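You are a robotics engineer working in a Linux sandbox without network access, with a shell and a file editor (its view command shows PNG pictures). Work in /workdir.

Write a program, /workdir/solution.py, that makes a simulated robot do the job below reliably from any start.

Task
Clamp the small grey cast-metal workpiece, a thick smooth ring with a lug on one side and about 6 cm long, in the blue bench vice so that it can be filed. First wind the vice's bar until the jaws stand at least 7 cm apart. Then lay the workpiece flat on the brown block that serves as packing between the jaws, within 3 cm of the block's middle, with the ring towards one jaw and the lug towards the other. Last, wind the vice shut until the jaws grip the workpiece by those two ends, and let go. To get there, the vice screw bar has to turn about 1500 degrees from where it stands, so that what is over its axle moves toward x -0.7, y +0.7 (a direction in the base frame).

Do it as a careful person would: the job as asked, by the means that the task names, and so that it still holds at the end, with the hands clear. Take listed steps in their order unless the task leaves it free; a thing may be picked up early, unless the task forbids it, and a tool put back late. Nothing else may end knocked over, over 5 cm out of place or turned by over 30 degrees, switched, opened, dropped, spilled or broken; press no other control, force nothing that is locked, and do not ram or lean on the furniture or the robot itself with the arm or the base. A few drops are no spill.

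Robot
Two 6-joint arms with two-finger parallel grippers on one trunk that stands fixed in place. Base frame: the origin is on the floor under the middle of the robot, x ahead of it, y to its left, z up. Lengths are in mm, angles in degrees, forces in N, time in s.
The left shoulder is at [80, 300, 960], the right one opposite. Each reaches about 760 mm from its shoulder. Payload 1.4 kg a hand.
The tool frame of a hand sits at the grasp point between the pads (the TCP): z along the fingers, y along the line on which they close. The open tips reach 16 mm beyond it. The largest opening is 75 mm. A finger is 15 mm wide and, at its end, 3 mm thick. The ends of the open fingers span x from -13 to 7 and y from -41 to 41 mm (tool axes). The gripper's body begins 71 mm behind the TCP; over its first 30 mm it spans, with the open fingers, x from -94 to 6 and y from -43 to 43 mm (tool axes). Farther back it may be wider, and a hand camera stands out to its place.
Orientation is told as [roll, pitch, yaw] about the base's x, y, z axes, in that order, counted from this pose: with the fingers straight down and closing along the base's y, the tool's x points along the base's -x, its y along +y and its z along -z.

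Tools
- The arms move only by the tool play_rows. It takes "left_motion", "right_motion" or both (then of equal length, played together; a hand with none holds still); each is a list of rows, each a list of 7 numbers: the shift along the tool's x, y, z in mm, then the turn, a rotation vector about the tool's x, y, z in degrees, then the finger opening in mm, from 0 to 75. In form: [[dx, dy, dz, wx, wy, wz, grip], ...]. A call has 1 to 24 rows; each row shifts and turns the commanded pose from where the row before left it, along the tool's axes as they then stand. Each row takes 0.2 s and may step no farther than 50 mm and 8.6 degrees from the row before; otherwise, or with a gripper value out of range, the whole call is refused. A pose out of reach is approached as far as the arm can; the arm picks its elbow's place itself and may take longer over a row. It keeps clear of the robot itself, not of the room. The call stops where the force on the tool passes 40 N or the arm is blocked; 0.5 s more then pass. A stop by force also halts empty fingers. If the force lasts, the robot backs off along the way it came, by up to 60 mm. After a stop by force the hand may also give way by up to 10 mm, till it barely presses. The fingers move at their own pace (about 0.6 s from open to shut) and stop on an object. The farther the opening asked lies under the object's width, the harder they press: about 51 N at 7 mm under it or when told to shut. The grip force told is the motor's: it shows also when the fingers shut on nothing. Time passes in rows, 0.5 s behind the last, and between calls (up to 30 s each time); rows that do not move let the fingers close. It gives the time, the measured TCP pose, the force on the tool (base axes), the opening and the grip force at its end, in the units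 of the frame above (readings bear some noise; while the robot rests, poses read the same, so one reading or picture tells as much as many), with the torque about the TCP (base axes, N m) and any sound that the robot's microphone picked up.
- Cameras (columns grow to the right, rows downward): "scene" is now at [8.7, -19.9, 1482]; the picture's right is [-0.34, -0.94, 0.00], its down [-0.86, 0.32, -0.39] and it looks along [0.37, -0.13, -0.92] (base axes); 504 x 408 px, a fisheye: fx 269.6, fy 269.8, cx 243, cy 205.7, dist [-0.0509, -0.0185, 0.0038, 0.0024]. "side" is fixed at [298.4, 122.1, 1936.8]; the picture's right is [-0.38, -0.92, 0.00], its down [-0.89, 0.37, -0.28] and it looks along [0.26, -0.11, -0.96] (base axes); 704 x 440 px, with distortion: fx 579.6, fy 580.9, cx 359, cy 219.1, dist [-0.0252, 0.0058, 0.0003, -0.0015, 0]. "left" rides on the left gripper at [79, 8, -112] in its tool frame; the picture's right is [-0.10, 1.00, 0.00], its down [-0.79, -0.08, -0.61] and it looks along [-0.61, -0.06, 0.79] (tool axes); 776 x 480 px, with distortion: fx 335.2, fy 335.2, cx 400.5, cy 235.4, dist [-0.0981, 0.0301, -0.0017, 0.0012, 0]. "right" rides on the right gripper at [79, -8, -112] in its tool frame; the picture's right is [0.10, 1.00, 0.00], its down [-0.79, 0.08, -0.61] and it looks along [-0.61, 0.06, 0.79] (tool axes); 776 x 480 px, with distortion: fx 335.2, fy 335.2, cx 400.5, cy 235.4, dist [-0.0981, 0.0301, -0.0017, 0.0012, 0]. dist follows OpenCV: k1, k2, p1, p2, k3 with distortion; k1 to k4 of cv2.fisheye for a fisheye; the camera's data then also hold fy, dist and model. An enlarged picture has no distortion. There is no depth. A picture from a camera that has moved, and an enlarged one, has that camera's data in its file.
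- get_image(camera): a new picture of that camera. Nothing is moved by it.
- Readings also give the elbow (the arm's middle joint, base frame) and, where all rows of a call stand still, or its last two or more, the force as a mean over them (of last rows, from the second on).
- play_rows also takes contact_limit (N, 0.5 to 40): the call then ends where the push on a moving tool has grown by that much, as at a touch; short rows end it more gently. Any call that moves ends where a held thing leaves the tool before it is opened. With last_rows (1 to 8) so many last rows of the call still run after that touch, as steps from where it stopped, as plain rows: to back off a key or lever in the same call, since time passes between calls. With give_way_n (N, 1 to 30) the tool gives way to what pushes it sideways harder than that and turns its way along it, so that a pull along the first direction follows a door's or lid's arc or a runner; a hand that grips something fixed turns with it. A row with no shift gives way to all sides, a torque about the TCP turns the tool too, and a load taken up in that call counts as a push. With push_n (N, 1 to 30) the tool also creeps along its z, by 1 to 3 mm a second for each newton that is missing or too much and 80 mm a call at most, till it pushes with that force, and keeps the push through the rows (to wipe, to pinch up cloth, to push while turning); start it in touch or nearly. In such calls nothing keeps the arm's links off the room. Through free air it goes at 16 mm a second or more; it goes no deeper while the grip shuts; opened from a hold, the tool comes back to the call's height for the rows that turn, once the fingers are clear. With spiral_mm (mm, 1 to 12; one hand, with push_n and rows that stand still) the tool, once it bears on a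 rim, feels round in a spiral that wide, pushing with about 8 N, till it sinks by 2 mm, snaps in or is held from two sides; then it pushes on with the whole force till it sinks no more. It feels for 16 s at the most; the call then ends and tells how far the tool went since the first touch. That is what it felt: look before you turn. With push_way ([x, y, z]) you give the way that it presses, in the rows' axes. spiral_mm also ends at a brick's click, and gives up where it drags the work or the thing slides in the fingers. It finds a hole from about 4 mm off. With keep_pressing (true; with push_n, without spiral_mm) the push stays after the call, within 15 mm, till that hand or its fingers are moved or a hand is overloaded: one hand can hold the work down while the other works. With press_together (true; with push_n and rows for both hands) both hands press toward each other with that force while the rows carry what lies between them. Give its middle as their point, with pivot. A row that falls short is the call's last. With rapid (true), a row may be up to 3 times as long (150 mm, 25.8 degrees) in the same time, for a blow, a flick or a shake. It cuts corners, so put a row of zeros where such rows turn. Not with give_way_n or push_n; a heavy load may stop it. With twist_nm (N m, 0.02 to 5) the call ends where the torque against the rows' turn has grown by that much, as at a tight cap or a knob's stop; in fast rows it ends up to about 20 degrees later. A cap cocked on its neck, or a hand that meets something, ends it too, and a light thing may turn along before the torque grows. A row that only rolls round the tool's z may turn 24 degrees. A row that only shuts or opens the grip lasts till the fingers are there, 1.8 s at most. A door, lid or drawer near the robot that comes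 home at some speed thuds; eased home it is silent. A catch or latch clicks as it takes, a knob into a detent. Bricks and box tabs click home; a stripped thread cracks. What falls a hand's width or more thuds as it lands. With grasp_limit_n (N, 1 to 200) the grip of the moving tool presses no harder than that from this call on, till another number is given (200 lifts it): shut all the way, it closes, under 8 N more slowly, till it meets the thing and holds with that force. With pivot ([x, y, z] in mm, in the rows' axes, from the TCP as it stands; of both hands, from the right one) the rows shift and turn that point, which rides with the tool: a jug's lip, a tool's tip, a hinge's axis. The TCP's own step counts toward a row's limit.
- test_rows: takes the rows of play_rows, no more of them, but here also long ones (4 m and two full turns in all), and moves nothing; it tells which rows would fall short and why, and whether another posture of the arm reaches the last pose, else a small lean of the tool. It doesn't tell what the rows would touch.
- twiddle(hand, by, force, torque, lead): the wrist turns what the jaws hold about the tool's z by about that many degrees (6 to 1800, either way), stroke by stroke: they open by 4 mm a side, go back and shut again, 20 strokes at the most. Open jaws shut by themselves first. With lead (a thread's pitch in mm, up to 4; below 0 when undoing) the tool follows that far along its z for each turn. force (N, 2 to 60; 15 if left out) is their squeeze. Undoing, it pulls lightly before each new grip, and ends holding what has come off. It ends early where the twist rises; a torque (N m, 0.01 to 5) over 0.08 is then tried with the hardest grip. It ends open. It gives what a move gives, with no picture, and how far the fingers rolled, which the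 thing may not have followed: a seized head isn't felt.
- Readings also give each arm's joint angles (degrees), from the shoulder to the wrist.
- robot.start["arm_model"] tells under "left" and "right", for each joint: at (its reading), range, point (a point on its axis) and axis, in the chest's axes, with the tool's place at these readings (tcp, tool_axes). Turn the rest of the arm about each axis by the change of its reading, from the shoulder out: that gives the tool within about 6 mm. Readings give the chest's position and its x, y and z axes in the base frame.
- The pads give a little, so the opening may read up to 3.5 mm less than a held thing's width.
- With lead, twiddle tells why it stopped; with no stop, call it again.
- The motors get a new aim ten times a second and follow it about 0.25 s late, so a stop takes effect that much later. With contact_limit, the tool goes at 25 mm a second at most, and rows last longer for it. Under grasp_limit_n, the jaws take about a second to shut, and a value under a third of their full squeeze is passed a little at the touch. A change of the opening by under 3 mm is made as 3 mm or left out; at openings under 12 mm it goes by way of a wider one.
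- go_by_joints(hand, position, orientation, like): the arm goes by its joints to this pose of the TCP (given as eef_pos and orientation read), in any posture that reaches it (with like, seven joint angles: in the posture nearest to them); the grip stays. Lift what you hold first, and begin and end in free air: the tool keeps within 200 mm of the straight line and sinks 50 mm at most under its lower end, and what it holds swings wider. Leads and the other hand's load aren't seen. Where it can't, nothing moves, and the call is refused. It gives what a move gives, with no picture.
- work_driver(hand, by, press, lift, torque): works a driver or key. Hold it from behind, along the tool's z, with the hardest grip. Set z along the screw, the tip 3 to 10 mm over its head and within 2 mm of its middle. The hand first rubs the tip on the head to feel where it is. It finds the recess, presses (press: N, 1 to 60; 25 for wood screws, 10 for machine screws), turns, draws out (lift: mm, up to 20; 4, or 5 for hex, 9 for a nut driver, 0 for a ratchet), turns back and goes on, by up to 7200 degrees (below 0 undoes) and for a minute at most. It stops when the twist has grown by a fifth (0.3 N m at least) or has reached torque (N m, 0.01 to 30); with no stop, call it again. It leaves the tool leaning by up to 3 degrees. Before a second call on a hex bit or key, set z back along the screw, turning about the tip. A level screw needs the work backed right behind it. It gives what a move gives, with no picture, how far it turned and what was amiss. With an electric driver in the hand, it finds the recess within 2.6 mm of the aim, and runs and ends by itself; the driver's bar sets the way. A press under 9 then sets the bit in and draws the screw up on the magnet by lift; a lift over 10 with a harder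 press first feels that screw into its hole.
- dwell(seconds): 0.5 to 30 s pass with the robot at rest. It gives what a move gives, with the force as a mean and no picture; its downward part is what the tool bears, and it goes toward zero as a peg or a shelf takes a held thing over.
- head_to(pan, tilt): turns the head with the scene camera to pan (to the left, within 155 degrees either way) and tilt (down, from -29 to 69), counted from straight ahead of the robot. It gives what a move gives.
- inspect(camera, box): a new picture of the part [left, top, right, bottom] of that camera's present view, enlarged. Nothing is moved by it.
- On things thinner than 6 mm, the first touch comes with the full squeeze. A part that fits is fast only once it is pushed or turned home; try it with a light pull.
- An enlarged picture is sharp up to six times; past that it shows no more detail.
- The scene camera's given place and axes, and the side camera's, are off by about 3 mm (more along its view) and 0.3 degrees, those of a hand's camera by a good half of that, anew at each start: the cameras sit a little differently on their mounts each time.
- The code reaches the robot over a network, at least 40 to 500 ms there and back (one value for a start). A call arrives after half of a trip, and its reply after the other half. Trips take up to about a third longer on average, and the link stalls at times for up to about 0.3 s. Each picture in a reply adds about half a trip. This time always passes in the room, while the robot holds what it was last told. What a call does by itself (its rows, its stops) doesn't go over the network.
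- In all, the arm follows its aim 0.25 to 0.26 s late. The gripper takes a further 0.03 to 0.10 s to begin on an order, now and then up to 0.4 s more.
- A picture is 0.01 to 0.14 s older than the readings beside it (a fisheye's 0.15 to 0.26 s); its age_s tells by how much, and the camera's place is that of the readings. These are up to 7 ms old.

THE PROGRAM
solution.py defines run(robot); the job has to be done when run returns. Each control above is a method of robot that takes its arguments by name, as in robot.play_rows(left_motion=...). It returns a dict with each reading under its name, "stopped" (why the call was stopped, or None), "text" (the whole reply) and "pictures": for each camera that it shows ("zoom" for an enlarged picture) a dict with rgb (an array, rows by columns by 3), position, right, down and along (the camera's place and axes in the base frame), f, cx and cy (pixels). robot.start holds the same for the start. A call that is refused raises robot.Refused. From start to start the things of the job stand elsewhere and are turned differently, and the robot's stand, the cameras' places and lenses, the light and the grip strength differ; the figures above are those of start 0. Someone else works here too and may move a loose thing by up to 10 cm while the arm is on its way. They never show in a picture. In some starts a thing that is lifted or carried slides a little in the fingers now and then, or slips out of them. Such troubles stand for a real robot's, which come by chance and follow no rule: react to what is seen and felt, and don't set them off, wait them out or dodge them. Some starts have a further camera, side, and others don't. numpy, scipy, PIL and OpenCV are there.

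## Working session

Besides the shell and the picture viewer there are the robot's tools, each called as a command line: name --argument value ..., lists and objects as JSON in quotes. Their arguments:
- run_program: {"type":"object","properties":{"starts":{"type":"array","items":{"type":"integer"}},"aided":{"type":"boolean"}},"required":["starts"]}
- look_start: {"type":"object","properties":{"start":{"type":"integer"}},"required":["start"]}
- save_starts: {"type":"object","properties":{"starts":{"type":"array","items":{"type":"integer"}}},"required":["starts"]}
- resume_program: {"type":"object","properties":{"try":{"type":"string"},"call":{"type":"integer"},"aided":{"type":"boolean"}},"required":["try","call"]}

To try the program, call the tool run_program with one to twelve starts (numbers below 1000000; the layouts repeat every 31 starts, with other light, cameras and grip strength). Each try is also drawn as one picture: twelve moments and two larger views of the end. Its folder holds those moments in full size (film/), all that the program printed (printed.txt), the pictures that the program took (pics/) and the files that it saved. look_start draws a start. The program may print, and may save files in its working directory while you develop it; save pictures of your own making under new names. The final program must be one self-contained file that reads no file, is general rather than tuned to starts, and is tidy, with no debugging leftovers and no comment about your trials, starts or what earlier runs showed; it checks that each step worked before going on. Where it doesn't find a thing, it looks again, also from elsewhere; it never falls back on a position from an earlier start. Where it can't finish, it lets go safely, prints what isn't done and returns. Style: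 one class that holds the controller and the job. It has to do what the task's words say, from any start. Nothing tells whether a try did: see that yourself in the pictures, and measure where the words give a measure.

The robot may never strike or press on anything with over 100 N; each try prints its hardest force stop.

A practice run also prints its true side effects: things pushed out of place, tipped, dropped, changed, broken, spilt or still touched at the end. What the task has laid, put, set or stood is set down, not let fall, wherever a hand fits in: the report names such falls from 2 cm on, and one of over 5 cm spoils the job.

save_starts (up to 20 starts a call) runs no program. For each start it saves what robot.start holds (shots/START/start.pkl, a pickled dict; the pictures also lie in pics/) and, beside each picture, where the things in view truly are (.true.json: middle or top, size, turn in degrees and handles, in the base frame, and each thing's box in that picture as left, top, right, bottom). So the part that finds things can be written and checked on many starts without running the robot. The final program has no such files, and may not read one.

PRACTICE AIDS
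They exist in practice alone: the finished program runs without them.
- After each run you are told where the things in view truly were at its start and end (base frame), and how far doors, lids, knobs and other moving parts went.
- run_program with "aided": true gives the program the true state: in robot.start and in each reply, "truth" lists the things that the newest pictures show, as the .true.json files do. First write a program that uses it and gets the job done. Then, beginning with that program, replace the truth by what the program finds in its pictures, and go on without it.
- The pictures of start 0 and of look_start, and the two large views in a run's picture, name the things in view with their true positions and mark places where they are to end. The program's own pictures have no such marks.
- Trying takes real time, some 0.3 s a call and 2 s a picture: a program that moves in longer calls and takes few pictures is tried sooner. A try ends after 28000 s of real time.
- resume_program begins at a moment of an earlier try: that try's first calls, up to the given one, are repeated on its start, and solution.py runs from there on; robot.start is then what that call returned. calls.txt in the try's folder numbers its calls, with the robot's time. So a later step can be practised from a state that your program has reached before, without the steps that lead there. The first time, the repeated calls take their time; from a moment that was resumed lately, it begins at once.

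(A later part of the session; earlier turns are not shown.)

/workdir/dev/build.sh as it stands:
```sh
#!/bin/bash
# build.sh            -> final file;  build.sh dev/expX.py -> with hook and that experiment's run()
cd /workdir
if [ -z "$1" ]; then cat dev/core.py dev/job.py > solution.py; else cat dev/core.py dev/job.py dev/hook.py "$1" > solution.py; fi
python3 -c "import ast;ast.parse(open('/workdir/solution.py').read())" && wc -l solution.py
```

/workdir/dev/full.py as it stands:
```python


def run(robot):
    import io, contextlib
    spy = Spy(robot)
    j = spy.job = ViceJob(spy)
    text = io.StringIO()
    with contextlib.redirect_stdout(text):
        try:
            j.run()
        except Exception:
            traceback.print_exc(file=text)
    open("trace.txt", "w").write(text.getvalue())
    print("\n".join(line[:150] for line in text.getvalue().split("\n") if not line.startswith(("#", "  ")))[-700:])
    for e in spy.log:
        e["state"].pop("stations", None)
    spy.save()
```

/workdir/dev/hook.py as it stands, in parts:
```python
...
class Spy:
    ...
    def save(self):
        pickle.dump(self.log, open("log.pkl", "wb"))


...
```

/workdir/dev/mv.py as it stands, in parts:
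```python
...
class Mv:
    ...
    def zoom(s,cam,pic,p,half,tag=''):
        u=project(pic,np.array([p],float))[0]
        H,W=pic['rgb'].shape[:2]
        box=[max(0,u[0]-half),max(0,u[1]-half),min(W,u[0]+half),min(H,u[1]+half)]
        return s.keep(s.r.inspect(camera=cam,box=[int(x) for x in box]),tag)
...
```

View /workdir/runs/042_start802483/film.png

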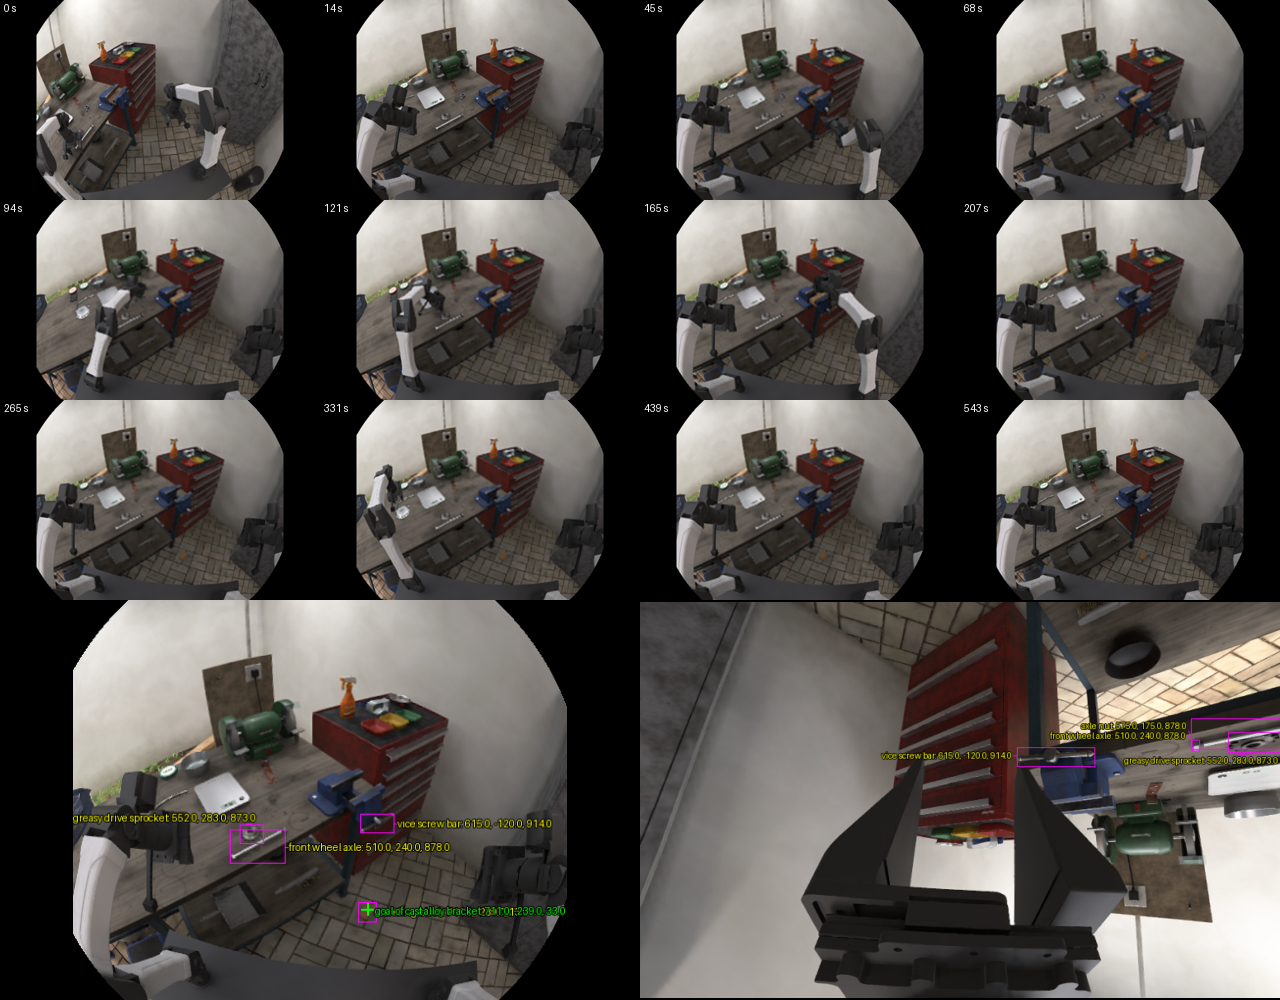

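```bash
cd /workdir && export OMP_NUM_THREADS=1 && python3 - <<'E'
from PIL import Image
d='runs/042_start802483/pics/'
fs=['123_right','134_zoom','137_right','150_zoom']
ims=[Image.open(d+f+'.png').convert('RGB') for f in fs]
ims=[im.resize((int(im.width*480/im.height),480)) for im in ims]
W=ims[0].width+ims[1].width
o=Image.new('RGB',(W,960))
o.paste(ims[0],(0,0));o.paste(ims[1],(ims[0].width,0));o.paste(ims[2],(0,480));o.paste(ims[3],(ims[0].width,480))
o.save('v/f802483.png')
E
cat dev/hook.py | head -130
```

```text
# ---- development only
import pickle, time, traceback
np.set_printoptions(precision=1, suppress=True, linewidth=200)


class Spy:
    def __init__(self, robot):
        self.robot, self.start, self.Refused = robot, robot.start, robot.Refused
        self.log, self.truth, self.job, self.n = [], {}, None, 0
        self.note(robot.start)

    def note(self, reply):
        for thing in reply.get("truth") or []:
            self.truth[thing["name"]] = thing

    def __getattr__(self, name):
        def call(**kwargs):
            reply = getattr(self.robot, name)(**kwargs)
            self.n += 1
            self.note(reply)
            state = {k: pickle.loads(pickle.dumps(v)) for k, v in vars(self.job).items() if k not in ("robot", "scene", "reading", "stations", "taken_from", "tried", "clutter")} if self.job else {}
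            if self.job:
                state["reading"] = {k: v for k, v in self.job.reading.items() if k != "pictures"}
            self.log.append(dict(n=self.n, name=name, kwargs=kwargs, reply=reply, state=state))
            if reply.get("stopped"):
                print(f"  #{self.n} STOP", reply["stopped"])
            return reply
        return call

    def save(self):
        pickle.dump(self.log, open("log.pkl", "wb"))


def traced(name, show):
    plain = getattr(ViceJob, name)
    def method(self, *args, **kwargs):
        began = time.process_time()
        result = plain(self, *args, **kwargs)
        text = str(show(self, result, *args)).replace("np.float64", "").replace("array", "").replace("(", "").replace(")", "").replace("'", "")
        print(f"#{self.robot.n} t={self.reading.get('time_s', 0):.0f} {name}:", " ".join(text.split()))
        return result
    setattr(ViceJob, name, method)


def true_now(job):
    return [job.robot.truth.get(name, {}).get("now") for name in ("vice screw bar", "vice jaw")]


plain_fit_hand_camera = fit_hand_camera
def fit_hand_camera(view, camera, spread, pieces):
    result = plain_fit_hand_camera(view, camera, spread, pieces)
    tcp = np.array([[-8.0, 67.0, 137.0]])
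    print("   hand fit: found %.2f" % result[2], "cam miss", six_of(inverse(camera) @ result[0]), "tcp miss", (apply(result[0], tcp) - apply(camera, tcp))[0],
          "sigma", np.sqrt(np.diag(np.linalg.inv(result[1] + 1e-6 * np.eye(6)))))
    return result


traced("find_vice", lambda j, r: (six_of(j.vice), round(j.gap, 1), j.bar))
traced("measure_vice", lambda j, r: (round(j.gap, 1), j.bar, true_now(j)))
traced("sight_vice", lambda j, r, hand, *a: (hand, j.error[hand]))
traced("plan_crank", lambda j, r: (r[0], r[1][:, 2].round(2) * 10, r[1][:, 0].round(2) * 10))


def crank_line(j, r, by, twist):
    hand = j.crank[0]
    spot = apply(j.tool(hand), [CRANK_POINT])[0] - hub_at(j.gap)
    return "by %.0f ff %.2f felt %.2f finger %.0f bar %.0f gap %.1f R %.0f x %.1f" % (by, twist, r, j.finger, j.bar, j.gap, np.hypot(*spot[1:]), spot[0]), true_now(j), j.push(hand)


traced("push_bar", crank_line)


def true_vice(j):
    b = j.robot.truth["vice screw bar"]
    a = -np.array(b["axis"])
    return flat_pose(*(np.array(b["pivot"]) + (58 + b["now"] / 60) * a)[:2], 868, heading(a))


def true_piece(j):
    """x, y, z, yaw in the true vice frame, and the height"""
    t = j.robot.truth.get("cast alloy bracket")
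    if t is None or "vice screw bar" not in j.robot.truth:
        return None
    pose = inverse(true_vice(j)) @ flat_pose(*t["centre"][:2], t["foot_top_z"][0], t["yaw"] + 180) @ shift((-10, 0, 0))
    return np.array([*pose[:3, 3], heading(pose[:3, 0]), t["foot_top_z"][1] - t["foot_top_z"][0], t["tilt"]])


def four(pose):
    return np.array([*pose[:3, 3], heading(pose[:3, 0]), np.degrees(np.arccos(np.clip(pose[2, 2], -1, 1)))])


def station_text(st):
    return "%s %s az%.0f t%.0f l%.0f" % (st.hand[0], st.place, wrap(st.azimuth), st.tilt, st.lift)


traced("find_workpiece", lambda j, r: (four(j.piece), "true", true_piece(j)))
traced("sight_workpiece", lambda j, r, hand, *a: (four(r), "true", true_piece(j), j.error[hand]))
traced("approach", lambda j, r, hand, pose, *a: (difference(j.tool(hand), pose), "push", j.push(hand), "true", true_piece(j)))
traced("plan_move", lambda j, r: (np.round(r[3]), station_text(r[0]), station_text(r[1]), r[2]))
traced("pick_up", lambda j, r, st: (j.reading[st.hand + "_finger_gap"], four(j.tool(st.hand) @ j.held[st.hand]), "true", true_piece(j)))
traced("put_down", lambda j, r, st, yaw: (four(j.piece), "true", true_piece(j)))


plain_track = track_workpiece
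def track_workpiece(view, camera, pose, *args):
    seen = plain_track(view, camera, pose, *args)
    print("   track: ring %.2f lug %.2f" % (seen.ring, seen.lug), difference(seen.pose, pose))
    return seen
traced("drag", lambda j, r, hand, pose, way, force: (hand, "tilt %.0f roll %.0f" % (np.degrees(np.arccos(-pose[2, 2])), np.degrees(np.arctan2(abs(pose[2, 1]), abs(pose[2, 0])))), way[-1], four(j.piece), "true", true_piece(j)))
```

View /workdir/v/f802483.png

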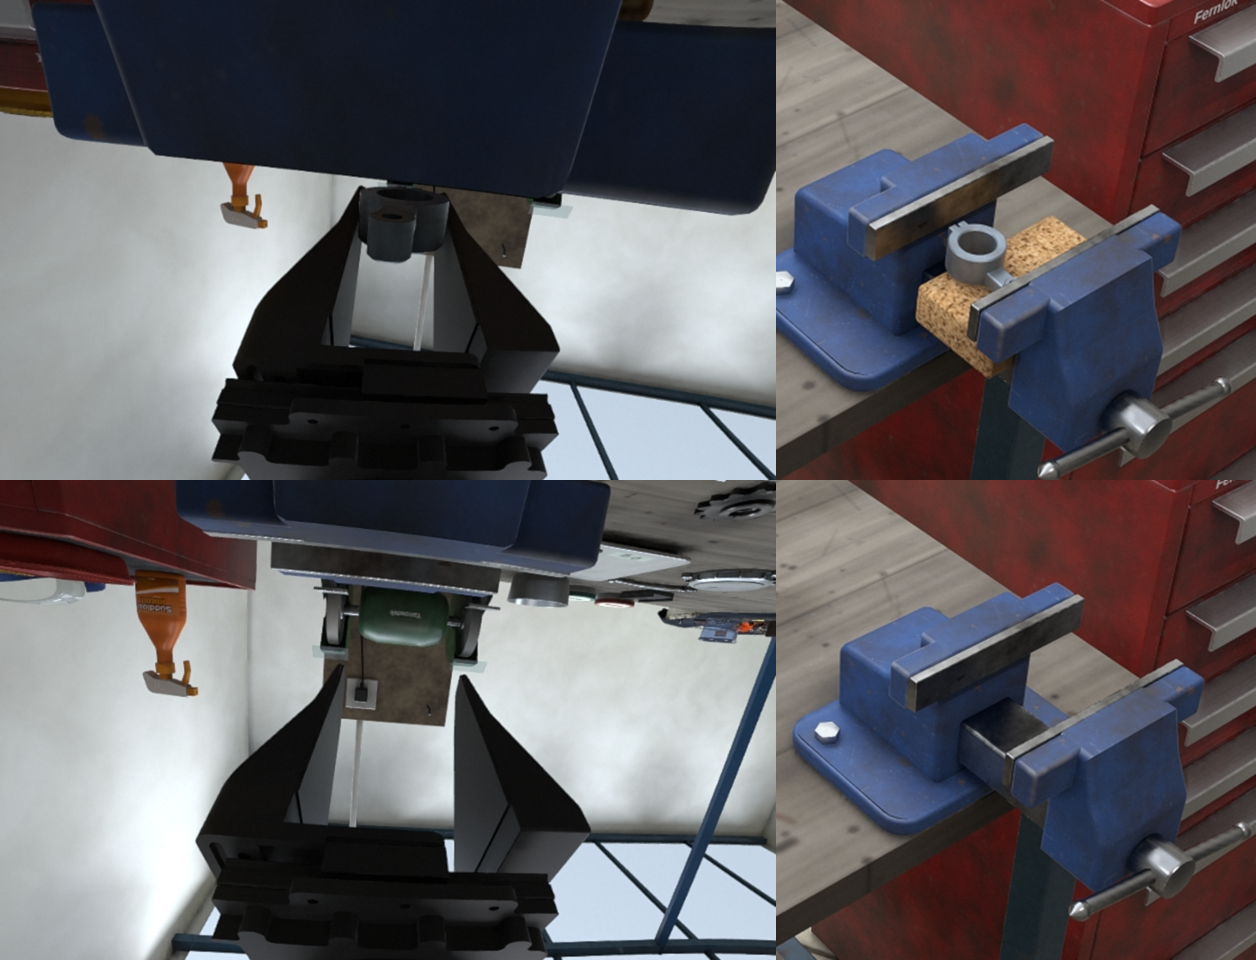

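```bash
cd /workdir && cat > dev/exp12.py <<'E'


def run(robot):
    r = robot.start
    print({k: r[k] for k in r if k.startswith("right")})
    z = robot.inspect(camera="scene", box=[235, 160, 365, 265])
    robot.get_image(camera="right")
    for t in z.get("truth") or []:
        if t["name"] in ("sanding block", "cast alloy bracket"):
            print({k: t[k] for k in t if k in ("name", "centre", "yaw", "tilt", "foot_top_z")})
    s = robot.get_image(camera="side") if "side" in r.get("pictures", {}) else None
E
dev/build.sh /workdir/dev/exp12.py; cat runs/042_start802483/pics/134_zoom.json; cat runs/042_start802483/pics/000_side.json
```

```text
1738 solution.py
{"position": [36.1, 11.5, 1512.2], "right": [0.1381, -0.9904, 0.0], "down": [-0.6727, -0.0938, -0.7339], "along": [0.7269, 0.1013, -0.6792], "f": 1522.8, "cx": -17.5, "cy": 322.9, "age_s": 0.208}{"position": [338.8, -18.3, 1904.2], "right": [0.268, -0.9634, 0.0], "down": [-0.9211, -0.2562, -0.2932], "along": [0.2825, 0.0786, -0.956], "f": 579.6, "cx": 359.0, "cy": 219.1, "fy": 580.9, "dist": [-0.0252, 0.0058, 0.0003, -0.0015, 0], "model": "radial", "age_s": 0.072}
```

resume_program --try "042_start802483" --call 118 --aided true

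```text
start 802483: the program ran to its end; ended at 190 s after 2 calls; force stops 0; side effects: none; picture: runs/043_start802483/film.png
truly, at the start (base frame, mm): vice screw bar middle [633.0, -103.0, 914.0], turned to 3000.0 degrees (shut 0.0, open 200.0); cast alloy bracket middle [755.0, 211.0, 877.0], turned -7.0 degrees; sanding block middle [701.0, -34.0, 945.0], turned -45.0 degrees; front wheel axle middle [510.0, 240.0, 878.0], turned 45.0 degrees; greasy drive sprocket middle [552.0, 283.0, 873.0], turned -45.0 degrees; axle nut middle [575.0, 175.0, 878.0], turned 45.0 degrees; kitchen scale tare button middle [692.0, 360.0, 887.0], slid to -0.0 (shut 0.0, open 2.0); kitchen scale middle [714.0, 460.0, 877.0], turned -45.0 degrees; round engine cover middle [536.0, 627.0, 877.0], turned -25.0 degrees; vice jaw middle [686.0, -50.0, 938.0], slid to 50.0 (shut 0.0, open 80.0)
truly, at the end (base frame, mm): vice screw bar middle [615.0, -120.0, 914.0], turned to 4489.6 degrees (shut 0.0, open 200.0); cast alloy bracket middle [678.0, -30.0, 969.0], turned 40.0 degrees; sanding block middle [683.0, -52.0, 945.0], turned -45.0 degrees; vice jaw middle [668.0, -67.0, 938.0], slid to 74.8 (shut 0.0, open 80.0); axle nut middle [575.0, 175.0, 878.0], turned 45.0 degrees; front wheel axle middle [510.0, 240.0, 878.0], turned 45.0 degrees; greasy drive sprocket middle [552.0, 283.0, 873.0], turned -45.0 degrees; kitchen scale tare button middle [692.0, 360.0, 887.0], slid to -0.0 (shut 0.0, open 2.0); rusty exhaust hanger middle [870.0, 304.0, 885.0], turned 30.0 degrees
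truly, parts that move: vice screw bar turns from 0 (shut) to 200 (open) degrees: 3000 at the start, 3000 to 4489.6 on the way, 4489.6 at the end; kitchen scale tare button slides from 0 (shut) to 2 (open) mm: -0 at the start, -0 to -0 on the way, -0 at the end; vice jaw slides from 0 (shut) to 80 (open) mm: 50 at the start, 50 to 74.8 on the way, 74.8 at the end; bench grinder switch turns from -7 (shut) to 7 (open) degrees: -7 at the start, -7 to -7 on the way, -7 at the end; bench grinder wheels turns from 0 (shut) to 180 (open) degrees: 0 at the start, 0 to 0 on the way, 0 at the end
{'right_eef_pos': [685.3, -29.0, 972.8], 'right_orientation': [-0.1, -62.3, 48.9], 'right_ft_force': [-5.2, -1.3, -1.1], 'right_torque': [0.04, -0.02, 0.02], 'right_finger_gap': 50.0, 'right_finger_force': 0.2, 'right_joint angles': [18.0, 66.3, 0.0, 23.3, 31.8, 63.0, -15.5], 'right_elbow': [308.8, -219.0, 1066.0], "right joints allow a turn about the tool's z of": [0.0, -100.0]}
{'name': 'cast alloy bracket', 'centre': [678.0, -30.0, 969.0], 'yaw': 40.0, 'tilt': 0, 'foot_top_z': [960.0, 978.0]}
{'name': 'sanding block', 'centre': [683.0, -52.0, 945.0], 'yaw': -45.0, 'tilt': 0, 'foot_top_z': [930.0, 960.0]}
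```

View /workdir/runs/043_start802483/film.png

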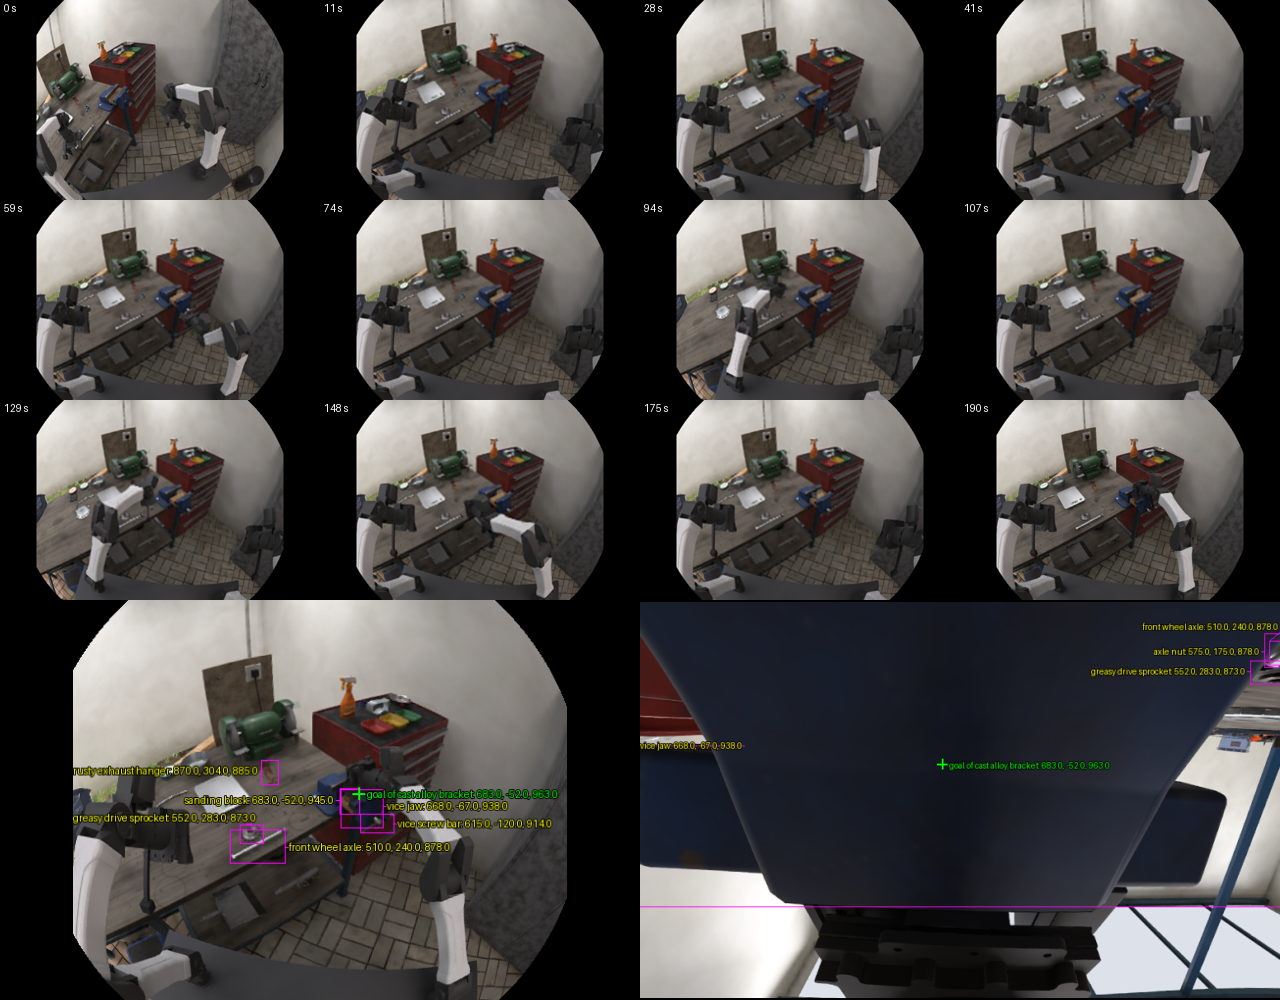

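resume_program --try "042_start802483" --call 119 --aided true

```text
start 802483: the program ran to its end; ended at 191 s after 2 calls; force stops 0; side effects: none; picture: runs/044_start802483/film.png
truly, at the start (base frame, mm): vice screw bar middle [633.0, -103.0, 914.0], turned to 3000.0 degrees (shut 0.0, open 200.0); cast alloy bracket middle [755.0, 211.0, 877.0], turned -7.0 degrees; sanding block middle [701.0, -34.0, 945.0], turned -45.0 degrees; front wheel axle middle [510.0, 240.0, 878.0], turned 45.0 degrees; greasy drive sprocket middle [552.0, 283.0, 873.0], turned -45.0 degrees; axle nut middle [575.0, 175.0, 878.0], turned 45.0 degrees; kitchen scale tare button middle [692.0, 360.0, 887.0], slid to -0.0 (shut 0.0, open 2.0); kitchen scale middle [714.0, 460.0, 877.0], turned -45.0 degrees; round engine cover middle [536.0, 627.0, 877.0], turned -25.0 degrees; vice jaw middle [686.0, -50.0, 938.0], slid to 50.0 (shut 0.0, open 80.0)
truly, at the end (base frame, mm): vice screw bar middle [615.0, -120.0, 914.0], turned to 4489.6 degrees (shut 0.0, open 200.0); cast alloy bracket middle [690.0, -48.0, 969.0], turned 52.0 degrees; sanding block middle [686.0, -54.0, 945.0], turned -46.0 degrees; vice jaw middle [668.0, -67.0, 938.0], slid to 74.8 (shut 0.0, open 80.0); axle nut middle [575.0, 175.0, 878.0], turned 45.0 degrees; front wheel axle middle [510.0, 240.0, 878.0], turned 45.0 degrees; greasy drive sprocket middle [552.0, 283.0, 873.0], turned -45.0 degrees; kitchen scale tare button middle [692.0, 360.0, 887.0], slid to -0.0 (shut 0.0, open 2.0); rusty exhaust hanger middle [870.0, 304.0, 885.0], turned 30.0 degrees
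truly, parts that move: vice screw bar turns from 0 (shut) to 200 (open) degrees: 3000 at the start, 3000 to 4489.6 on the way, 4489.6 at the end; kitchen scale tare button slides from 0 (shut) to 2 (open) mm: -0 at the start, -0 to -0 on the way, -0 at the end; vice jaw slides from 0 (shut) to 80 (open) mm: 50 at the start, 50 to 74.8 on the way, 74.8 at the end
{'right_eef_pos': [687.3, -28.3, 978.6], 'right_orientation': [-1.4, -63.0, 50.2], 'right_ft_force': [1.0, 1.0, 0.9], 'right_mean force': [-0.6, -0.6, 0.12], 'right_torque': [0.07, -0.08, 0.03], 'right_finger_gap': 0.0, 'right_finger_force': 40.1, 'right_joint angles': [18.0, 67.2, 0.0, 20.8, 32.6, 63.1, -15.7], 'right_elbow': [309.9, -218.9, 1062.0], "right joints allow a turn about the tool's z of": [0.0, -100.0]}
{'name': 'cast alloy bracket', 'centre': [690.0, -48.0, 969.0], 'yaw': 52.0, 'tilt': 0, 'foot_top_z': [960.0, 978.0]}
{'name': 'sanding block', 'centre': [686.0, -54.0, 945.0], 'yaw': -46.0, 'tilt': 0, 'foot_top_z': [930.0, 960.0]}
```

```bash
cd /workdir && ls runs/043_start802483/pics runs/044_start802483/pics | grep png; python3 - <<'E'
from PIL import Image
import glob
fs=[sorted(glob.glob(f'/workdir/runs/{r}_start802483/pics/*zoom.png'))[-1] for r in ('043','044')]
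ims=[Image.open(f).convert('RGB') for f in fs]
print(fs,[i.size for i in ims])
ims=[im.crop((130,60,430,360)).resize((640,640),Image.LANCZOS) for im in ims]
o=Image.new('RGB',(1280,640))
for k,im in enumerate(ims): o.paste(im,(640*k,0))
o.save('/workdir/v/g802483.png')
E
```

```text
146_zoom.png
147_right.png
148_zoom.png
149_right.png
['/workdir/runs/043_start802483/pics/146_zoom.png', '/workdir/runs/044_start802483/pics/148_zoom.png'] [(504, 504), (504, 504)]
```

View /workdir/v/g802483.png

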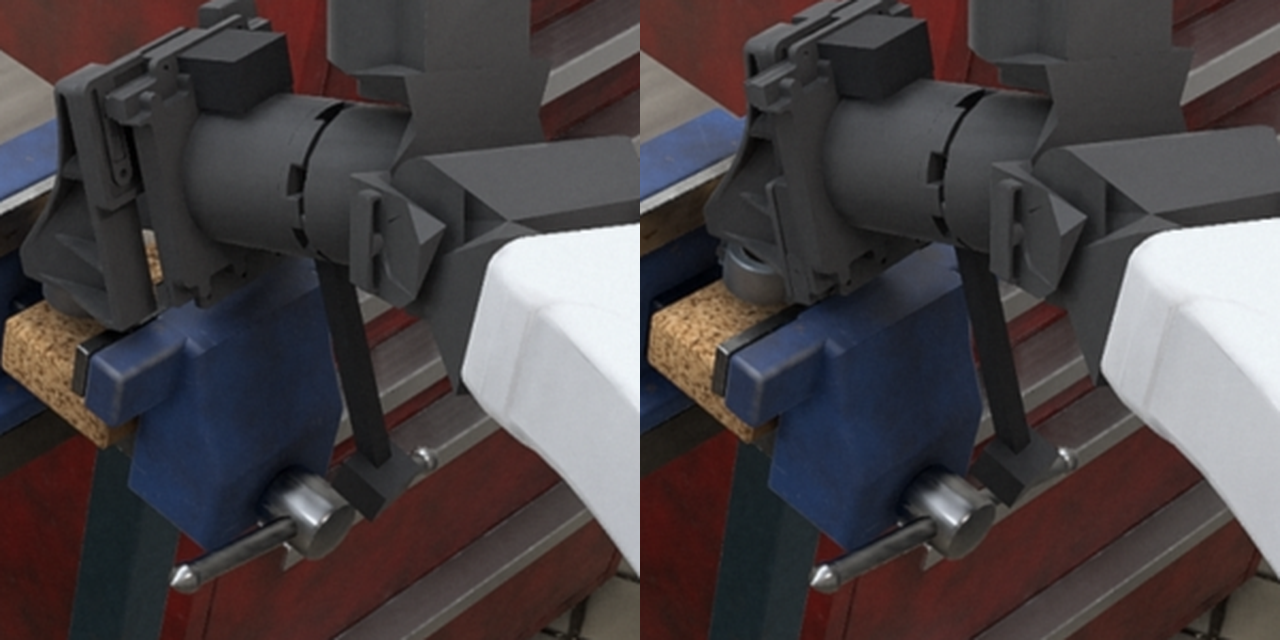

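```bash
cd /workdir && dev/build.sh /workdir/dev/full.py
```

```text
1744 solution.py
```

run_program --starts '[802483,358873]' --aided true

```text
start 802483: the program ran to its end; ended at 303 s after 205 calls; force stops 0; side effects: none; picture: runs/045_start802483/film.png
truly, at the start (base frame, mm): vice screw bar middle [633.0, -103.0, 914.0], turned to 3000.0 degrees (shut 0.0, open 200.0); cast alloy bracket middle [755.0, 211.0, 877.0], turned -7.0 degrees; sanding block middle [701.0, -34.0, 945.0], turned -45.0 degrees; front wheel axle middle [510.0, 240.0, 878.0], turned 45.0 degrees; greasy drive sprocket middle [552.0, 283.0, 873.0], turned -45.0 degrees; axle nut middle [575.0, 175.0, 878.0], turned 45.0 degrees; kitchen scale tare button middle [692.0, 360.0, 887.0], slid to -0.0 (shut 0.0, open 2.0); kitchen scale middle [714.0, 460.0, 877.0], turned -45.0 degrees; round engine cover middle [536.0, 627.0, 877.0], turned -25.0 degrees; vice jaw middle [686.0, -50.0, 938.0], slid to 50.0 (shut 0.0, open 80.0)
truly, at the end (base frame, mm): vice screw bar middle [626.0, -109.0, 914.0], turned to 3532.7 degrees (shut 0.0, open 200.0); cast alloy bracket middle [690.0, -28.0, 969.0], turned 45.0 degrees; sanding block middle [695.0, -40.0, 945.0], turned -45.0 degrees; front wheel axle middle [510.0, 240.0, 878.0], turned 45.0 degrees; greasy drive sprocket middle [552.0, 283.0, 873.0], turned -45.0 degrees; axle nut middle [575.0, 175.0, 878.0], turned 45.0 degrees
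truly, parts that move: vice screw bar turns from 0 (shut) to 200 (open) degrees: 3000 at the start, 3000 to 4488.1 on the way, 3532.7 at the end; kitchen scale tare button slides from 0 (shut) to 2 (open) mm: -0 at the start, -0 to -0 on the way, -0 at the end; vice jaw slides from 0 (shut) to 80 (open) mm: 50 at the start, 50 to 74.8 on the way, 58.9 at the end; bench grinder switch turns from -7 (shut) to 7 (open) degrees: -7 at the start, -7 to -7 on the way, -7 at the end; bench grinder wheels turns from 0 (shut) to 180 (open) degrees: 0 at the start, 0 to 0 on the way, 0 at the end
The workpiece is clamped in the vice.

start 358873: the program ran to its end; ended at 277 s after 126 calls; force stops 0; side effects: none; picture: runs/045_start358873/film.png
truly, at the start (base frame, mm): vice screw bar middle [633.0, -103.0, 914.0], turned to 3000.0 degrees (shut 0.0, open 200.0); cast alloy bracket middle [755.0, 211.0, 877.0], turned -7.0 degrees; sanding block middle [701.0, -34.0, 945.0], turned -45.0 degrees; front wheel axle middle [510.0, 240.0, 878.0], turned 45.0 degrees; greasy drive sprocket middle [552.0, 283.0, 873.0], turned -45.0 degrees; axle nut middle [575.0, 175.0, 878.0], turned 45.0 degrees; kitchen scale tare button middle [692.0, 360.0, 887.0], slid to -0.0 (shut 0.0, open 2.0); kitchen scale middle [714.0, 460.0, 877.0], turned -45.0 degrees; round engine cover middle [536.0, 627.0, 877.0], turned -25.0 degrees; vice jaw middle [686.0, -50.0, 938.0], slid to 50.0 (shut 0.0, open 80.0)
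truly, at the end (base frame, mm): vice screw bar middle [615.0, -120.0, 914.0], turned to 4486.2 degrees (shut 0.0, open 200.0); cast alloy bracket middle [683.0, -43.0, 969.0], turned 35.0 degrees; sanding block middle [683.0, -51.0, 945.0], turned -45.0 degrees; front wheel axle middle [510.0, 240.0, 878.0], turned 45.0 degrees; greasy drive sprocket middle [552.0, 283.0, 873.0], turned -45.0 degrees; axle nut middle [575.0, 175.0, 878.0], turned 45.0 degrees; round engine cover middle [536.0, 627.0, 877.0], turned -25.0 degrees
truly, parts that move: vice screw bar turns from 0 (shut) to 200 (open) degrees: 3000 at the start, 3000 to 4486.2 on the way, 4486.2 at the end; kitchen scale tare button slides from 0 (shut) to 2 (open) mm: -0 at the start, -0 to -0 on the way, -0 at the end; vice jaw slides from 0 (shut) to 80 (open) mm: 50 at the start, 50 to 74.8 on the way, 74.8 at the end; bench grinder switch turns from -7 (shut) to 7 (open) degrees: -7 at the start, -7 to -7 on the way, -7 at the end; bench grinder wheels turns from 0 (shut) to 180 (open) degrees: 0 at the start, 0 to 0 on the way, 0 at the end
Trouble while laying the workpiece on the block: the workpiece lies out of reach on the block
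Trouble while laying the workpiece on the block: the workpiece lies out of reach on the block
Trouble while laying the workpiece on the block: the workpiece lies out of reach on the block
Trouble while laying the workpiece on the block: the workpiece lies out of reach on the block
Trouble while laying the workpiece on the block: the workpiece lies out of reach on the block
Trouble while laying the workpiece on the block: the workpiece lies out of reach on the block
Not done: laying the workpiece on the block, and what comes after it.
```

```bash
cd /workdir && for s in 802483 358873; do echo == $s; grep -v "push_bar\|track:" runs/045_start$s/trace.txt | sed -n '/find_workpiece/,$p' | cut -c1-200 | head -75; done
```

```text
== 802483
#89 t=108 find_workpiece: [192.6, 127.1, 0. , 128.3, 0. ], true, [189.6, 127.9, 0. , 128. , 18. , 0. ]
#90 t=108 plan_move: inf, l [192.6 127.1 0. ] az128 t10 l4, l [ 74. 268. 0.] az-40 t20 l4, 320.0
   hand fit: found 0.84 cam miss [ -3.8 -10.6   3.    2.6   0.5   0.1] tcp miss [  4.   -6.2 -16.6] sigma [1.8 2.4 1.4 0.4 0.4 0.3]
#93 t=123 sight_vice: left, [-0.2, 1. , 0.3, 0.7, -1.9, 0. , 7. , -3. , -1.3]
#93 t=123 sight_workpiece: [192.1, 126.6, -0.4, 128.3, 0. ], true, [189.6, 127.9, 0. , 128. , 18. , 0. ], [-0.2, 1. , 0.2, 0.9, -1.9, 0.2, 7.3, -3.1, -1.1]
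#96 t=128 approach: [-0.1, -0.4, 0.5, -0.1, 0. , -0.1], push, [ 0.5, -1.1, -1.1], true, [189.6, 127.9, 0. , 128. , 18. , 0. ]
   hand fit: found 0.83 cam miss [ 0.7  1.5  0.   0.4 -0.1  0.1] tcp miss [ 0.1 -0.4  0.6] sigma [2.  2.2 1.4 0.4 0.5 0.3]
#97 t=128 sight_vice: left, [-0.2, 0.9, 0.3, 1.2, -2.1, 0.3, 8. , -3.3, -0.9]
#97 t=128 sight_workpiece: [192.3, 127.3, -0.2, 128.4, 0. ], true, [189.6, 127.9, 0. , 128. , 18. , 0. ], [-0.2, 0.8, 0.3, 1.3, -2.1, 0.3, 8.3, -3.3, -0.8]
#103 t=142 drag: left, tilt 58 roll 15, [-16.6, 206.9, -0. ], [176. , 334. , 0. , 128.3, 0. ], true, [168.8, 323.5, 0. , 126. , 18. , 0. ]
#105 t=145 find_workpiece: [171.8, 324. , 0. , 126.8, 0. ], true, [168.8, 323.5, 0. , 126. , 18. , 0. ]
#106 t=145 plan_move: 82.0, l [171.8 324. 0. ] az-83 t38 l4, l [ 42. 182. 0.] az-30 t38 l4, 180.0
   hand fit: found 0.95 cam miss [ 1.   1.   1.4 -0.2 -0.5  0.2] tcp miss [-0.6 -1.5  1. ] sigma [4.4 8.1 2.  0.8 0.5 0.5]
#108 t=154 sight_vice: left, [-0.3, 0.8, 0.4, 1.3, -1.7, 0.7, 8.5, -3.7, -1. ]
#108 t=154 sight_workpiece: [173.4, 326.1, 0.5, 125.6, 0. ], true, [168.8, 323.5, 0. , 126. , 18. , 0. ], [-0.2, 0.7, 0.4, 1.3, -1.7, 0.6, 8.5, -4.6, -1.3]
#113 t=160 approach: [-0.2, -0.2, -1.2, 0.2, 0.1, 0.1], push, [ 0.3, -0.5, -1. ], true, [168.8, 323.5, 0. , 126. , 18. , 0. ]
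#115 t=163 pick_up: 32.9, [178.2, 324.6, 39.3, 125.5, 4.2], true, [174.5, 322.1, 35. , 126. , 23. , 4. ]
   hand fit: found 0.82 cam miss [-0.7 -0.1 -3.7 -0.6  1.1  0.3] tcp miss [-2.4  3.5  2. ] sigma [1.2 1.4 1.1 0.3 0.3 0.3]
#117 t=166 sight_vice: left, [-0.4, 0.5, 0.5, 1.5, -2.8, 0.1, 6.3, -4.4, -1.5]
#118 t=168 approach: [ 0.9, 1.1, -1.2, 0.2, -0.2, 0.5], push, [ 0.3, -0.6, -0.5], true, [ 42.8, 174.7, 37. , 180. , 22. , 4. ]
#121 t=171 approach: [-1. , 0.2, 0.8, 0. , -0. , 0.1], push, [ 0.7, -0.6, -1.7], true, [ 40. , 178.9, 0. , 180. , 18. , 0. ]
#123 t=175 put_down: [ 41. , 182.3, 0. , -179.9, 0. ], true, [ 40. , 178.9, 0. , 180. , 18. , 0. ]
#125 t=177 find_workpiece: [ 42.5, 178.6, 0. , 178.8, 0. ], true, [ 40. , 178.9, 0. , 180. , 18. , 0. ]
#126 t=177 plan_move: 62.0, r [ 42.5 178.6 0. ] az-11 t69 l4, r [-28.3 14. 92. ] az-10 t66 l14, 180.0
   hand fit: found 0.77 cam miss [ 5.1  3.2 -4.5  0.2  1.1  0. ] tcp miss [-3.5  8.5  0.7] sigma [1.8 2.4 1.6 0.4 0.4 0.6]
#128 t=187 sight_vice: right, [ 0.3, -0.8, 2.6, -7.1, -1.1, 2.3, -16.5, -6.9, -0.1]
#128 t=187 sight_workpiece: [ 41.1, 178.4, 0.5, 179.6, 0. ], true, [ 40. , 178.9, 0. , 180. , 18. , 0. ], [ 0.3, -0.8, 2.6, -7.2, -1. , 2.2, -16.6, -7. , -0.1]
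#134 t=194 approach: [ 1.1, 0.3, 2.6, -0.1, -0.5, 0.2], push, [ 2.8, -0.7, -2.5], true, [ 40. , 178.9, 0. , 180. , 18. , 0. ]
#136 t=199 pick_up: 32.6, [ 41.4, 177. , 25.5, 179.3, 1.1], true, [ 37.1, 171. , 23. , 175. , 19. , 1. ]
   hand fit: found 0.80 cam miss [ 0.5 -2.1  2.9  4.3 -3.2 -0.6] tcp miss [ 8.8 -9.1 -9.2] sigma [3.1 3.8 2.  2.9 1.5 0.8]
#138 t=203 sight_vice: right, [ 0.3, -0.3, 3.4, -7.6, 0.3, 3. , -12.3, -8.8, 3. ]
#140 t=205 approach: [ 2.2, 0. , -1.7, -0.2, -0. , 0.1], push, [ 0.3, 0.3, -0. ], true, [-32.8, 12.2, 144. , 177. , 19. , 2. ]
#143 t=208 approach: [ 2.6, 1.6, -1.2, 0.1, 0.1, 0.3], push, [ 0.9, -0.1, -0.5], true, [-29.3, 12.9, 103. , 177. , 21. , 3. ]
#145 t=212 put_down: [ -25.7, 15.6, 92. , -179.7, 0. ], true, [-33.5, 13.1, 92. , 178. , 18. , 0. ]
#147 t=215 find_workpiece: [-32. , 11.9, 92. , 175.5, 0. ], true, [-33.5, 13.1, 92. , 178. , 18. , 0. ]
   hand fit: found 0.73 cam miss [ 0.7 -2.3 -0.9 -0.9  2.   0. ] tcp miss [0.5 3.  4.9] sigma [1.7 1.6 1.3 0.4 0.4 0.3]
#150 t=224 sight_vice: right, [ 0.2, -0.5, 3.4, -9.1, 0.2, 2.4, -13.6, -6.7, 1.7]
   hand fit: found 0.70 cam miss [-1.   1.4  1.3  0.6 -0.5  0.2] tcp miss [ 0.4 -2.2 -1.9] sigma [1.1 1.2 0.9 0.2 0.3 0.2]
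#152 t=225 sight_vice: right, [ 0.2, -0.4, 3.1, -8.4, -0.1, 2.6, -13. , -8.4, 1.2]
#155 t=228 approach: [ 0.3, -0.7, -1.2, -0.2, -0. , -0.2], push, [-1.5, 0.6, 0.1], true, [-33.5, 13.1, 92. , 178. , 18. , 0. ]
#184 t=273 measure_vice: 60.5, 22.5, [3533.6, 58.9]
   hand fit: found 0.76 cam miss [ 2.4 -1.6 -0.1 -0.3  0.2 -0.5] tcp miss [1.3 1.7 2.8] sigma [2.  1.8 1.6 0.5 0.5 0.3]
#187 t=278 sight_vice: right, [ 0.2, -0.3, 2.8, -8.3, -0.2, 2.4, -13.6, -7.8, 2.1]
   hand fit: found 0.78 cam miss [ 0.4  0.7 -0.1  0.  -0.4  0. ] tcp miss [-0.7 -0.3 -0.2] sigma [1.3 1.4 1.  0.3 0.3 0.3]
#189 t=280 sight_vice: right, [ 0.2, -0.3, 2.9, -8.2, -0.1, 2.6, -13.7, -8. , 2.4]
#191 t=283 approach: [ 1.6, 1.6, 1.2, -0.2, -0.3, 0.2], push, [-1.6, 0. , 0.1], true, [-21.1, 12.7, 92. , 180. , 18. , 0. ]
#205 t=303 measure_vice: 60.5, 22.5, [3532.7, 58.9]
The workpiece is clamped in the vice.
== 358873
#51 t=97 find_workpiece: [191.9, 127. , 0. , 128.5, 0. ], true, [189.6, 127.9, 0. , 128. , 18. , 0. ]
#52 t=97 plan_move: inf, l [191.9 127. 0. ] az128 t10 l4, l [ 84. 274. 0.] az-50 t20 l4, 310.0
   hand fit: found 0.81 cam miss [ 6.  -2.6 -0.4  3.5 -1.1  0.5] tcp miss [ 8.1 -1.6 -8.5] sigma [2.1 2.9 1.4 0.5 0.4 0.3]
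#55 t=115 sight_vice: left, [ 0.1, 0.6, -0.7, 2.8, -1.7, 1.2, 8. , -0.3, 0.8]
#55 t=115 sight_workpiece: [191.5, 127.2, 0.7, 127.6, 0. ], true, [189.6, 127.9, 0. , 128. , 18. , 0. ], [ 0.2, 0.7, -0.6, 2.7, -1.6, 1.1, 7.9, -0.1, 0.6]
#58 t=121 approach: [ 0.2, -1.5, 1.5, -0.1, -0. , -0.1], push, [ 0.6, -1.1, -1. ], true, [189.6, 127.9, 0. , 128. , 18. , 0. ]
   hand fit: found 0.92 cam miss [-2.5 -3.  -0.6 -0.5  0.6 -0.5] tcp miss [ 0.3  1.2 -1.7] sigma [2.9 2.2 1.5 0.4 0.6 0.4]
#59 t=121 sight_vice: left, [ 0.2, 0.7, -0.5, 2.2, -1.4, 0.7, 7.1, 0.3, 0.2]
#59 t=121 sight_workpiece: [191.5, 127.4, 0.2, 127.8, 0. ], true, [189.6, 127.9, 0. , 128. , 18. , 0. ], [ 0.2, 0.7, -0.5, 2.2, -1.4, 0.7, 7.2, 0.3, 0.2]
#64 t=136 drag: left, tilt 56 roll 30, [-69.9, 127. , -0. ], [122. , 254. , 0. , 128.5, 0. ], true, [118.1, 247.3, 0. , 127. , 18. , 0. ]
#66 t=139 find_workpiece: [121.3, 247. , 0. , 127.9, 0. ], true, [118.1, 247.3, 0. , 127. , 18. , 0. ]
#67 t=139 plan_move: 84.0, l [121.3 247. 0. ] az-82 t38 l4, l [ 42. 182. 0.] az-30 t38 l4, 180.0
   hand fit: found 0.96 cam miss [ 0.   2.  -1.4  0.5  0.2  0.4] tcp miss [-0.1  0.6  0.9] sigma [2.9 4.1 1.5 0.6 0.4 0.2]
#69 t=150 sight_vice: left, [ 0.2, 0.7, -0.5, 2.3, -1.8, 0.8, 7.1, 0.8, 0.1]
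#69 t=150 sight_workpiece: [121. , 247.6, 0.3, 126.7, 0. ], true, [118.1, 247.3, 0. , 127. , 18. , 0. ], [ 0.2, 0.7, -0.5, 2.3, -1.8, 0.8, 7.1, 0.7, 0.1]
#75 t=160 approach: [ 1.5, -2.1, -1.7, -0.2, -0.3, -0. ], push, [-0.5, 0.5, 0.6], true, [118.1, 247.3, 0. , 127. , 18. , 0. ]
#77 t=164 pick_up: 32.7, [123.5, 248. , 37.5, 126.8, 3.1], true, [119.6, 246.2, 34. , 123. , 22. , 3. ]
   hand fit: found 0.79 cam miss [-2.  -2.  -3.5 -0.8  0.6  0.1] tcp miss [-4.1  1.7  0.5] sigma [1.2 1.5 1.1 0.3 0.3 0.3]
#79 t=167 sight_vice: left, [-0.1, 0.7, -0.4, 2. , -2.6, 0.5, 4.4, 0.9, -0.2]
#80 t=169 approach: [-0.1, 2. , 0.4, 0.1, -0.4, 0.3], push, [-0.3, -0.1, -0.6], true, [ 42.8, 176.8, 40. , 176. , 22. , 4. ]
#83 t=174 approach: [-0.5, -1.4, -1.3, -0.5, -0.1, 0. ], push, [-0.1, 0.2, -0.8], true, [ 40.7, 177.5, 0. , 176. , 19. , 1. ]
#85 t=178 put_down: [ 41.6, 180.5, 0. , -180. , 0. ], true, [ 40.7, 177.5, 0. , 176. , 18. , 0. ]
#87 t=181 find_workpiece: [ 42.9, 177.5, 0. , 175.2, 0. ], true, [ 40.7, 177.5, 0. , 176. , 18. , 0. ]
#88 t=181 plan_move: 64.0, r [ 42.9 177.5 0. ] az-15 t69 l4, r [-28. 14. 92.] az-10 t66 l14, 180.0
   hand fit: found 0.69 cam miss [6.3 0.1 0.3 0.6 0.6 0.6] tcp miss [ 2.9  6.5 -1.6] sigma [1.9 1.8 1.6 0.3 0.4 0.4]
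#90 t=193 sight_vice: right, [ 0.5, -0.6, 1.5, -6. , -0.7, 2.9, -12.3, 3.3, 3.7]
#90 t=193 sight_workpiece: [ 41. , 177.7, 1.1, 175.6, 0. ], true, [ 40.7, 177.5, 0. , 176. , 18. , 0. ], [ 0.6, -0.5, 1.5, -6.1, -0.6, 2.7, -12.4, 3. , 3.7]
#96 t=202 approach: [ 2.4, -1. , 2.1, -0.2, -1.2, 0.1], push, [-4. , 0.7, 0.1], true, [ 40.7, 177.5, 0. , 176. , 18. , 0. ]
#98 t=206 pick_up: 32.5, [ 41.5, 180. , 28.6, 175.8, 0.9], true, [ 37.1, 172. , 25. , 173. , 19. , 1. ]
   hand fit: found 0.58 cam miss [ 5.8 -0.4  2.3  4.4 -3.7 -1. ] tcp miss [ 8.4 -4.3 -8.4] sigma [2.2 0.5 0.6 0.2 0.8 0.4]
#100 t=211 sight_vice: right, [ 1.3, -0.9, 3.4, -4.1, 2.4, 3.2, -0.6, 2.3, 12. ]
#103 t=216 approach: [ 0.9, 1.3, 5.7, -0.3, -0.8, 0.3], push, [-1.2, 0.4, 1.3], true, [-34.9, 11.8, 154. , 179. , 22. , 4. ]
#106 t=221 approach: [-0.8, 0.5, 1.2, -0. , -0. , 0.1], push, [ 1.4, -0.5, -0.9], true, [-32.8, 11.1, 110. , 179. , 19. , 1. ]
#108 t=225 put_down: [ -28.7, 14.5, 92. , -179.9, 0. ], true, [-37.2, 5.3, 92. , 170. , 18. , 0. ]
#110 t=228 find_workpiece: [-34.6, 4.6, 92. , 166.7, 0. ], true, [-37.2, 5.3, 92. , 170. , 18. , 0. ]
#111 t=228 plan_move: inf, l [-34.6 4.6 92. ] az167 t10 l4, l [ 84. 270. 0.] az-50 t20 l4, 310.0
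Trouble while laying the workpiece on the block: the workpiece lies out of reach on the block
#112 t=228 measure_vice: 75.7, 75.0, [4486.2, 74.8]
#113 t=228 find_workpiece: [-34.6, 4.6, 92. , 166.9, 0. ], true, [-37.2, 5.3, 92. , 170. , 18. , 0. ]
#114 t=228 plan_move: inf, l [-34.6 4.6 92. ] az167 t10 l4, l [ 84. 270. 0.] az-50 t20 l4, 310.0
Trouble while laying the workpiece on the block: the workpiece lies out of reach on the block
#115 t=228 measure_vice: 75.9, 75.0, [4486.2, 74.8]
#116 t=228 find_workpiece: [-34.6, 4.5, 92. , 166.9, 0. ], true, [-37.2, 5.3, 92. , 170. , 18. , 0. ]
#117 t=228 plan_move: inf, l [-34.6 4.5 92. ] az167 t10 l4, l [ 84. 270. 0.] az-50 t20 l4, 310.0
Trouble while laying the workpiece on the block: the workpiece lies out of reach on the block
#118 t=228 measure_vice: 75.8, 75.0, [4486.2, 74.8]
#119 t=228 find_workpiece: [-34.6, 4.6, 92. , 166.7, 0. ], true, [-37.2, 5.3, 92. , 170. , 18. , 0. ]
#120 t=228 plan_move: inf, l [-34.6 4.6 92. ] az167 t10 l4, l [ 84. 270. 0.] az-50 t20 l4, 310.0
Trouble while laying the workpiece on the block: the workpiece lies out of reach on the block
#121 t=228 measure_vice: 75.7, 75.0, [4486.2, 74.8]
#122 t=228 find_workpiece: [-34.6, 4.6, 92. , 166.7, 0. ], true, [-37.2, 5.3, 92. , 170. , 18. , 0. ]
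#123 t=228 plan_move: inf, l [-34.6 4.6 92. ] az167 t10 l4, l [ 84. 270. 0.] az-50 t20 l4, 310.0
Trouble while laying the workpiece on the block: the workpiece lies out of reach on the block
#124 t=228 measure_vice: 75.7, 75.0, [4486.2, 74.8]
#125 t=228 find_workpiece: [-34.6, 4.6, 92. , 166.7, 0. ], true, [-37.2, 5.3, 92. , 170. , 18. , 0. ]
#126 t=228 plan_move: inf, l [-34.6 4.6 92. ] az167 t10 l4, l [ 84. 270. 0.] az-50 t20 l4, 310.0
Trouble while laying the workpiece on the block: the workpiece lies out of reach on the block
Not done: laying the workpiece on the block, and what comes after it.
```

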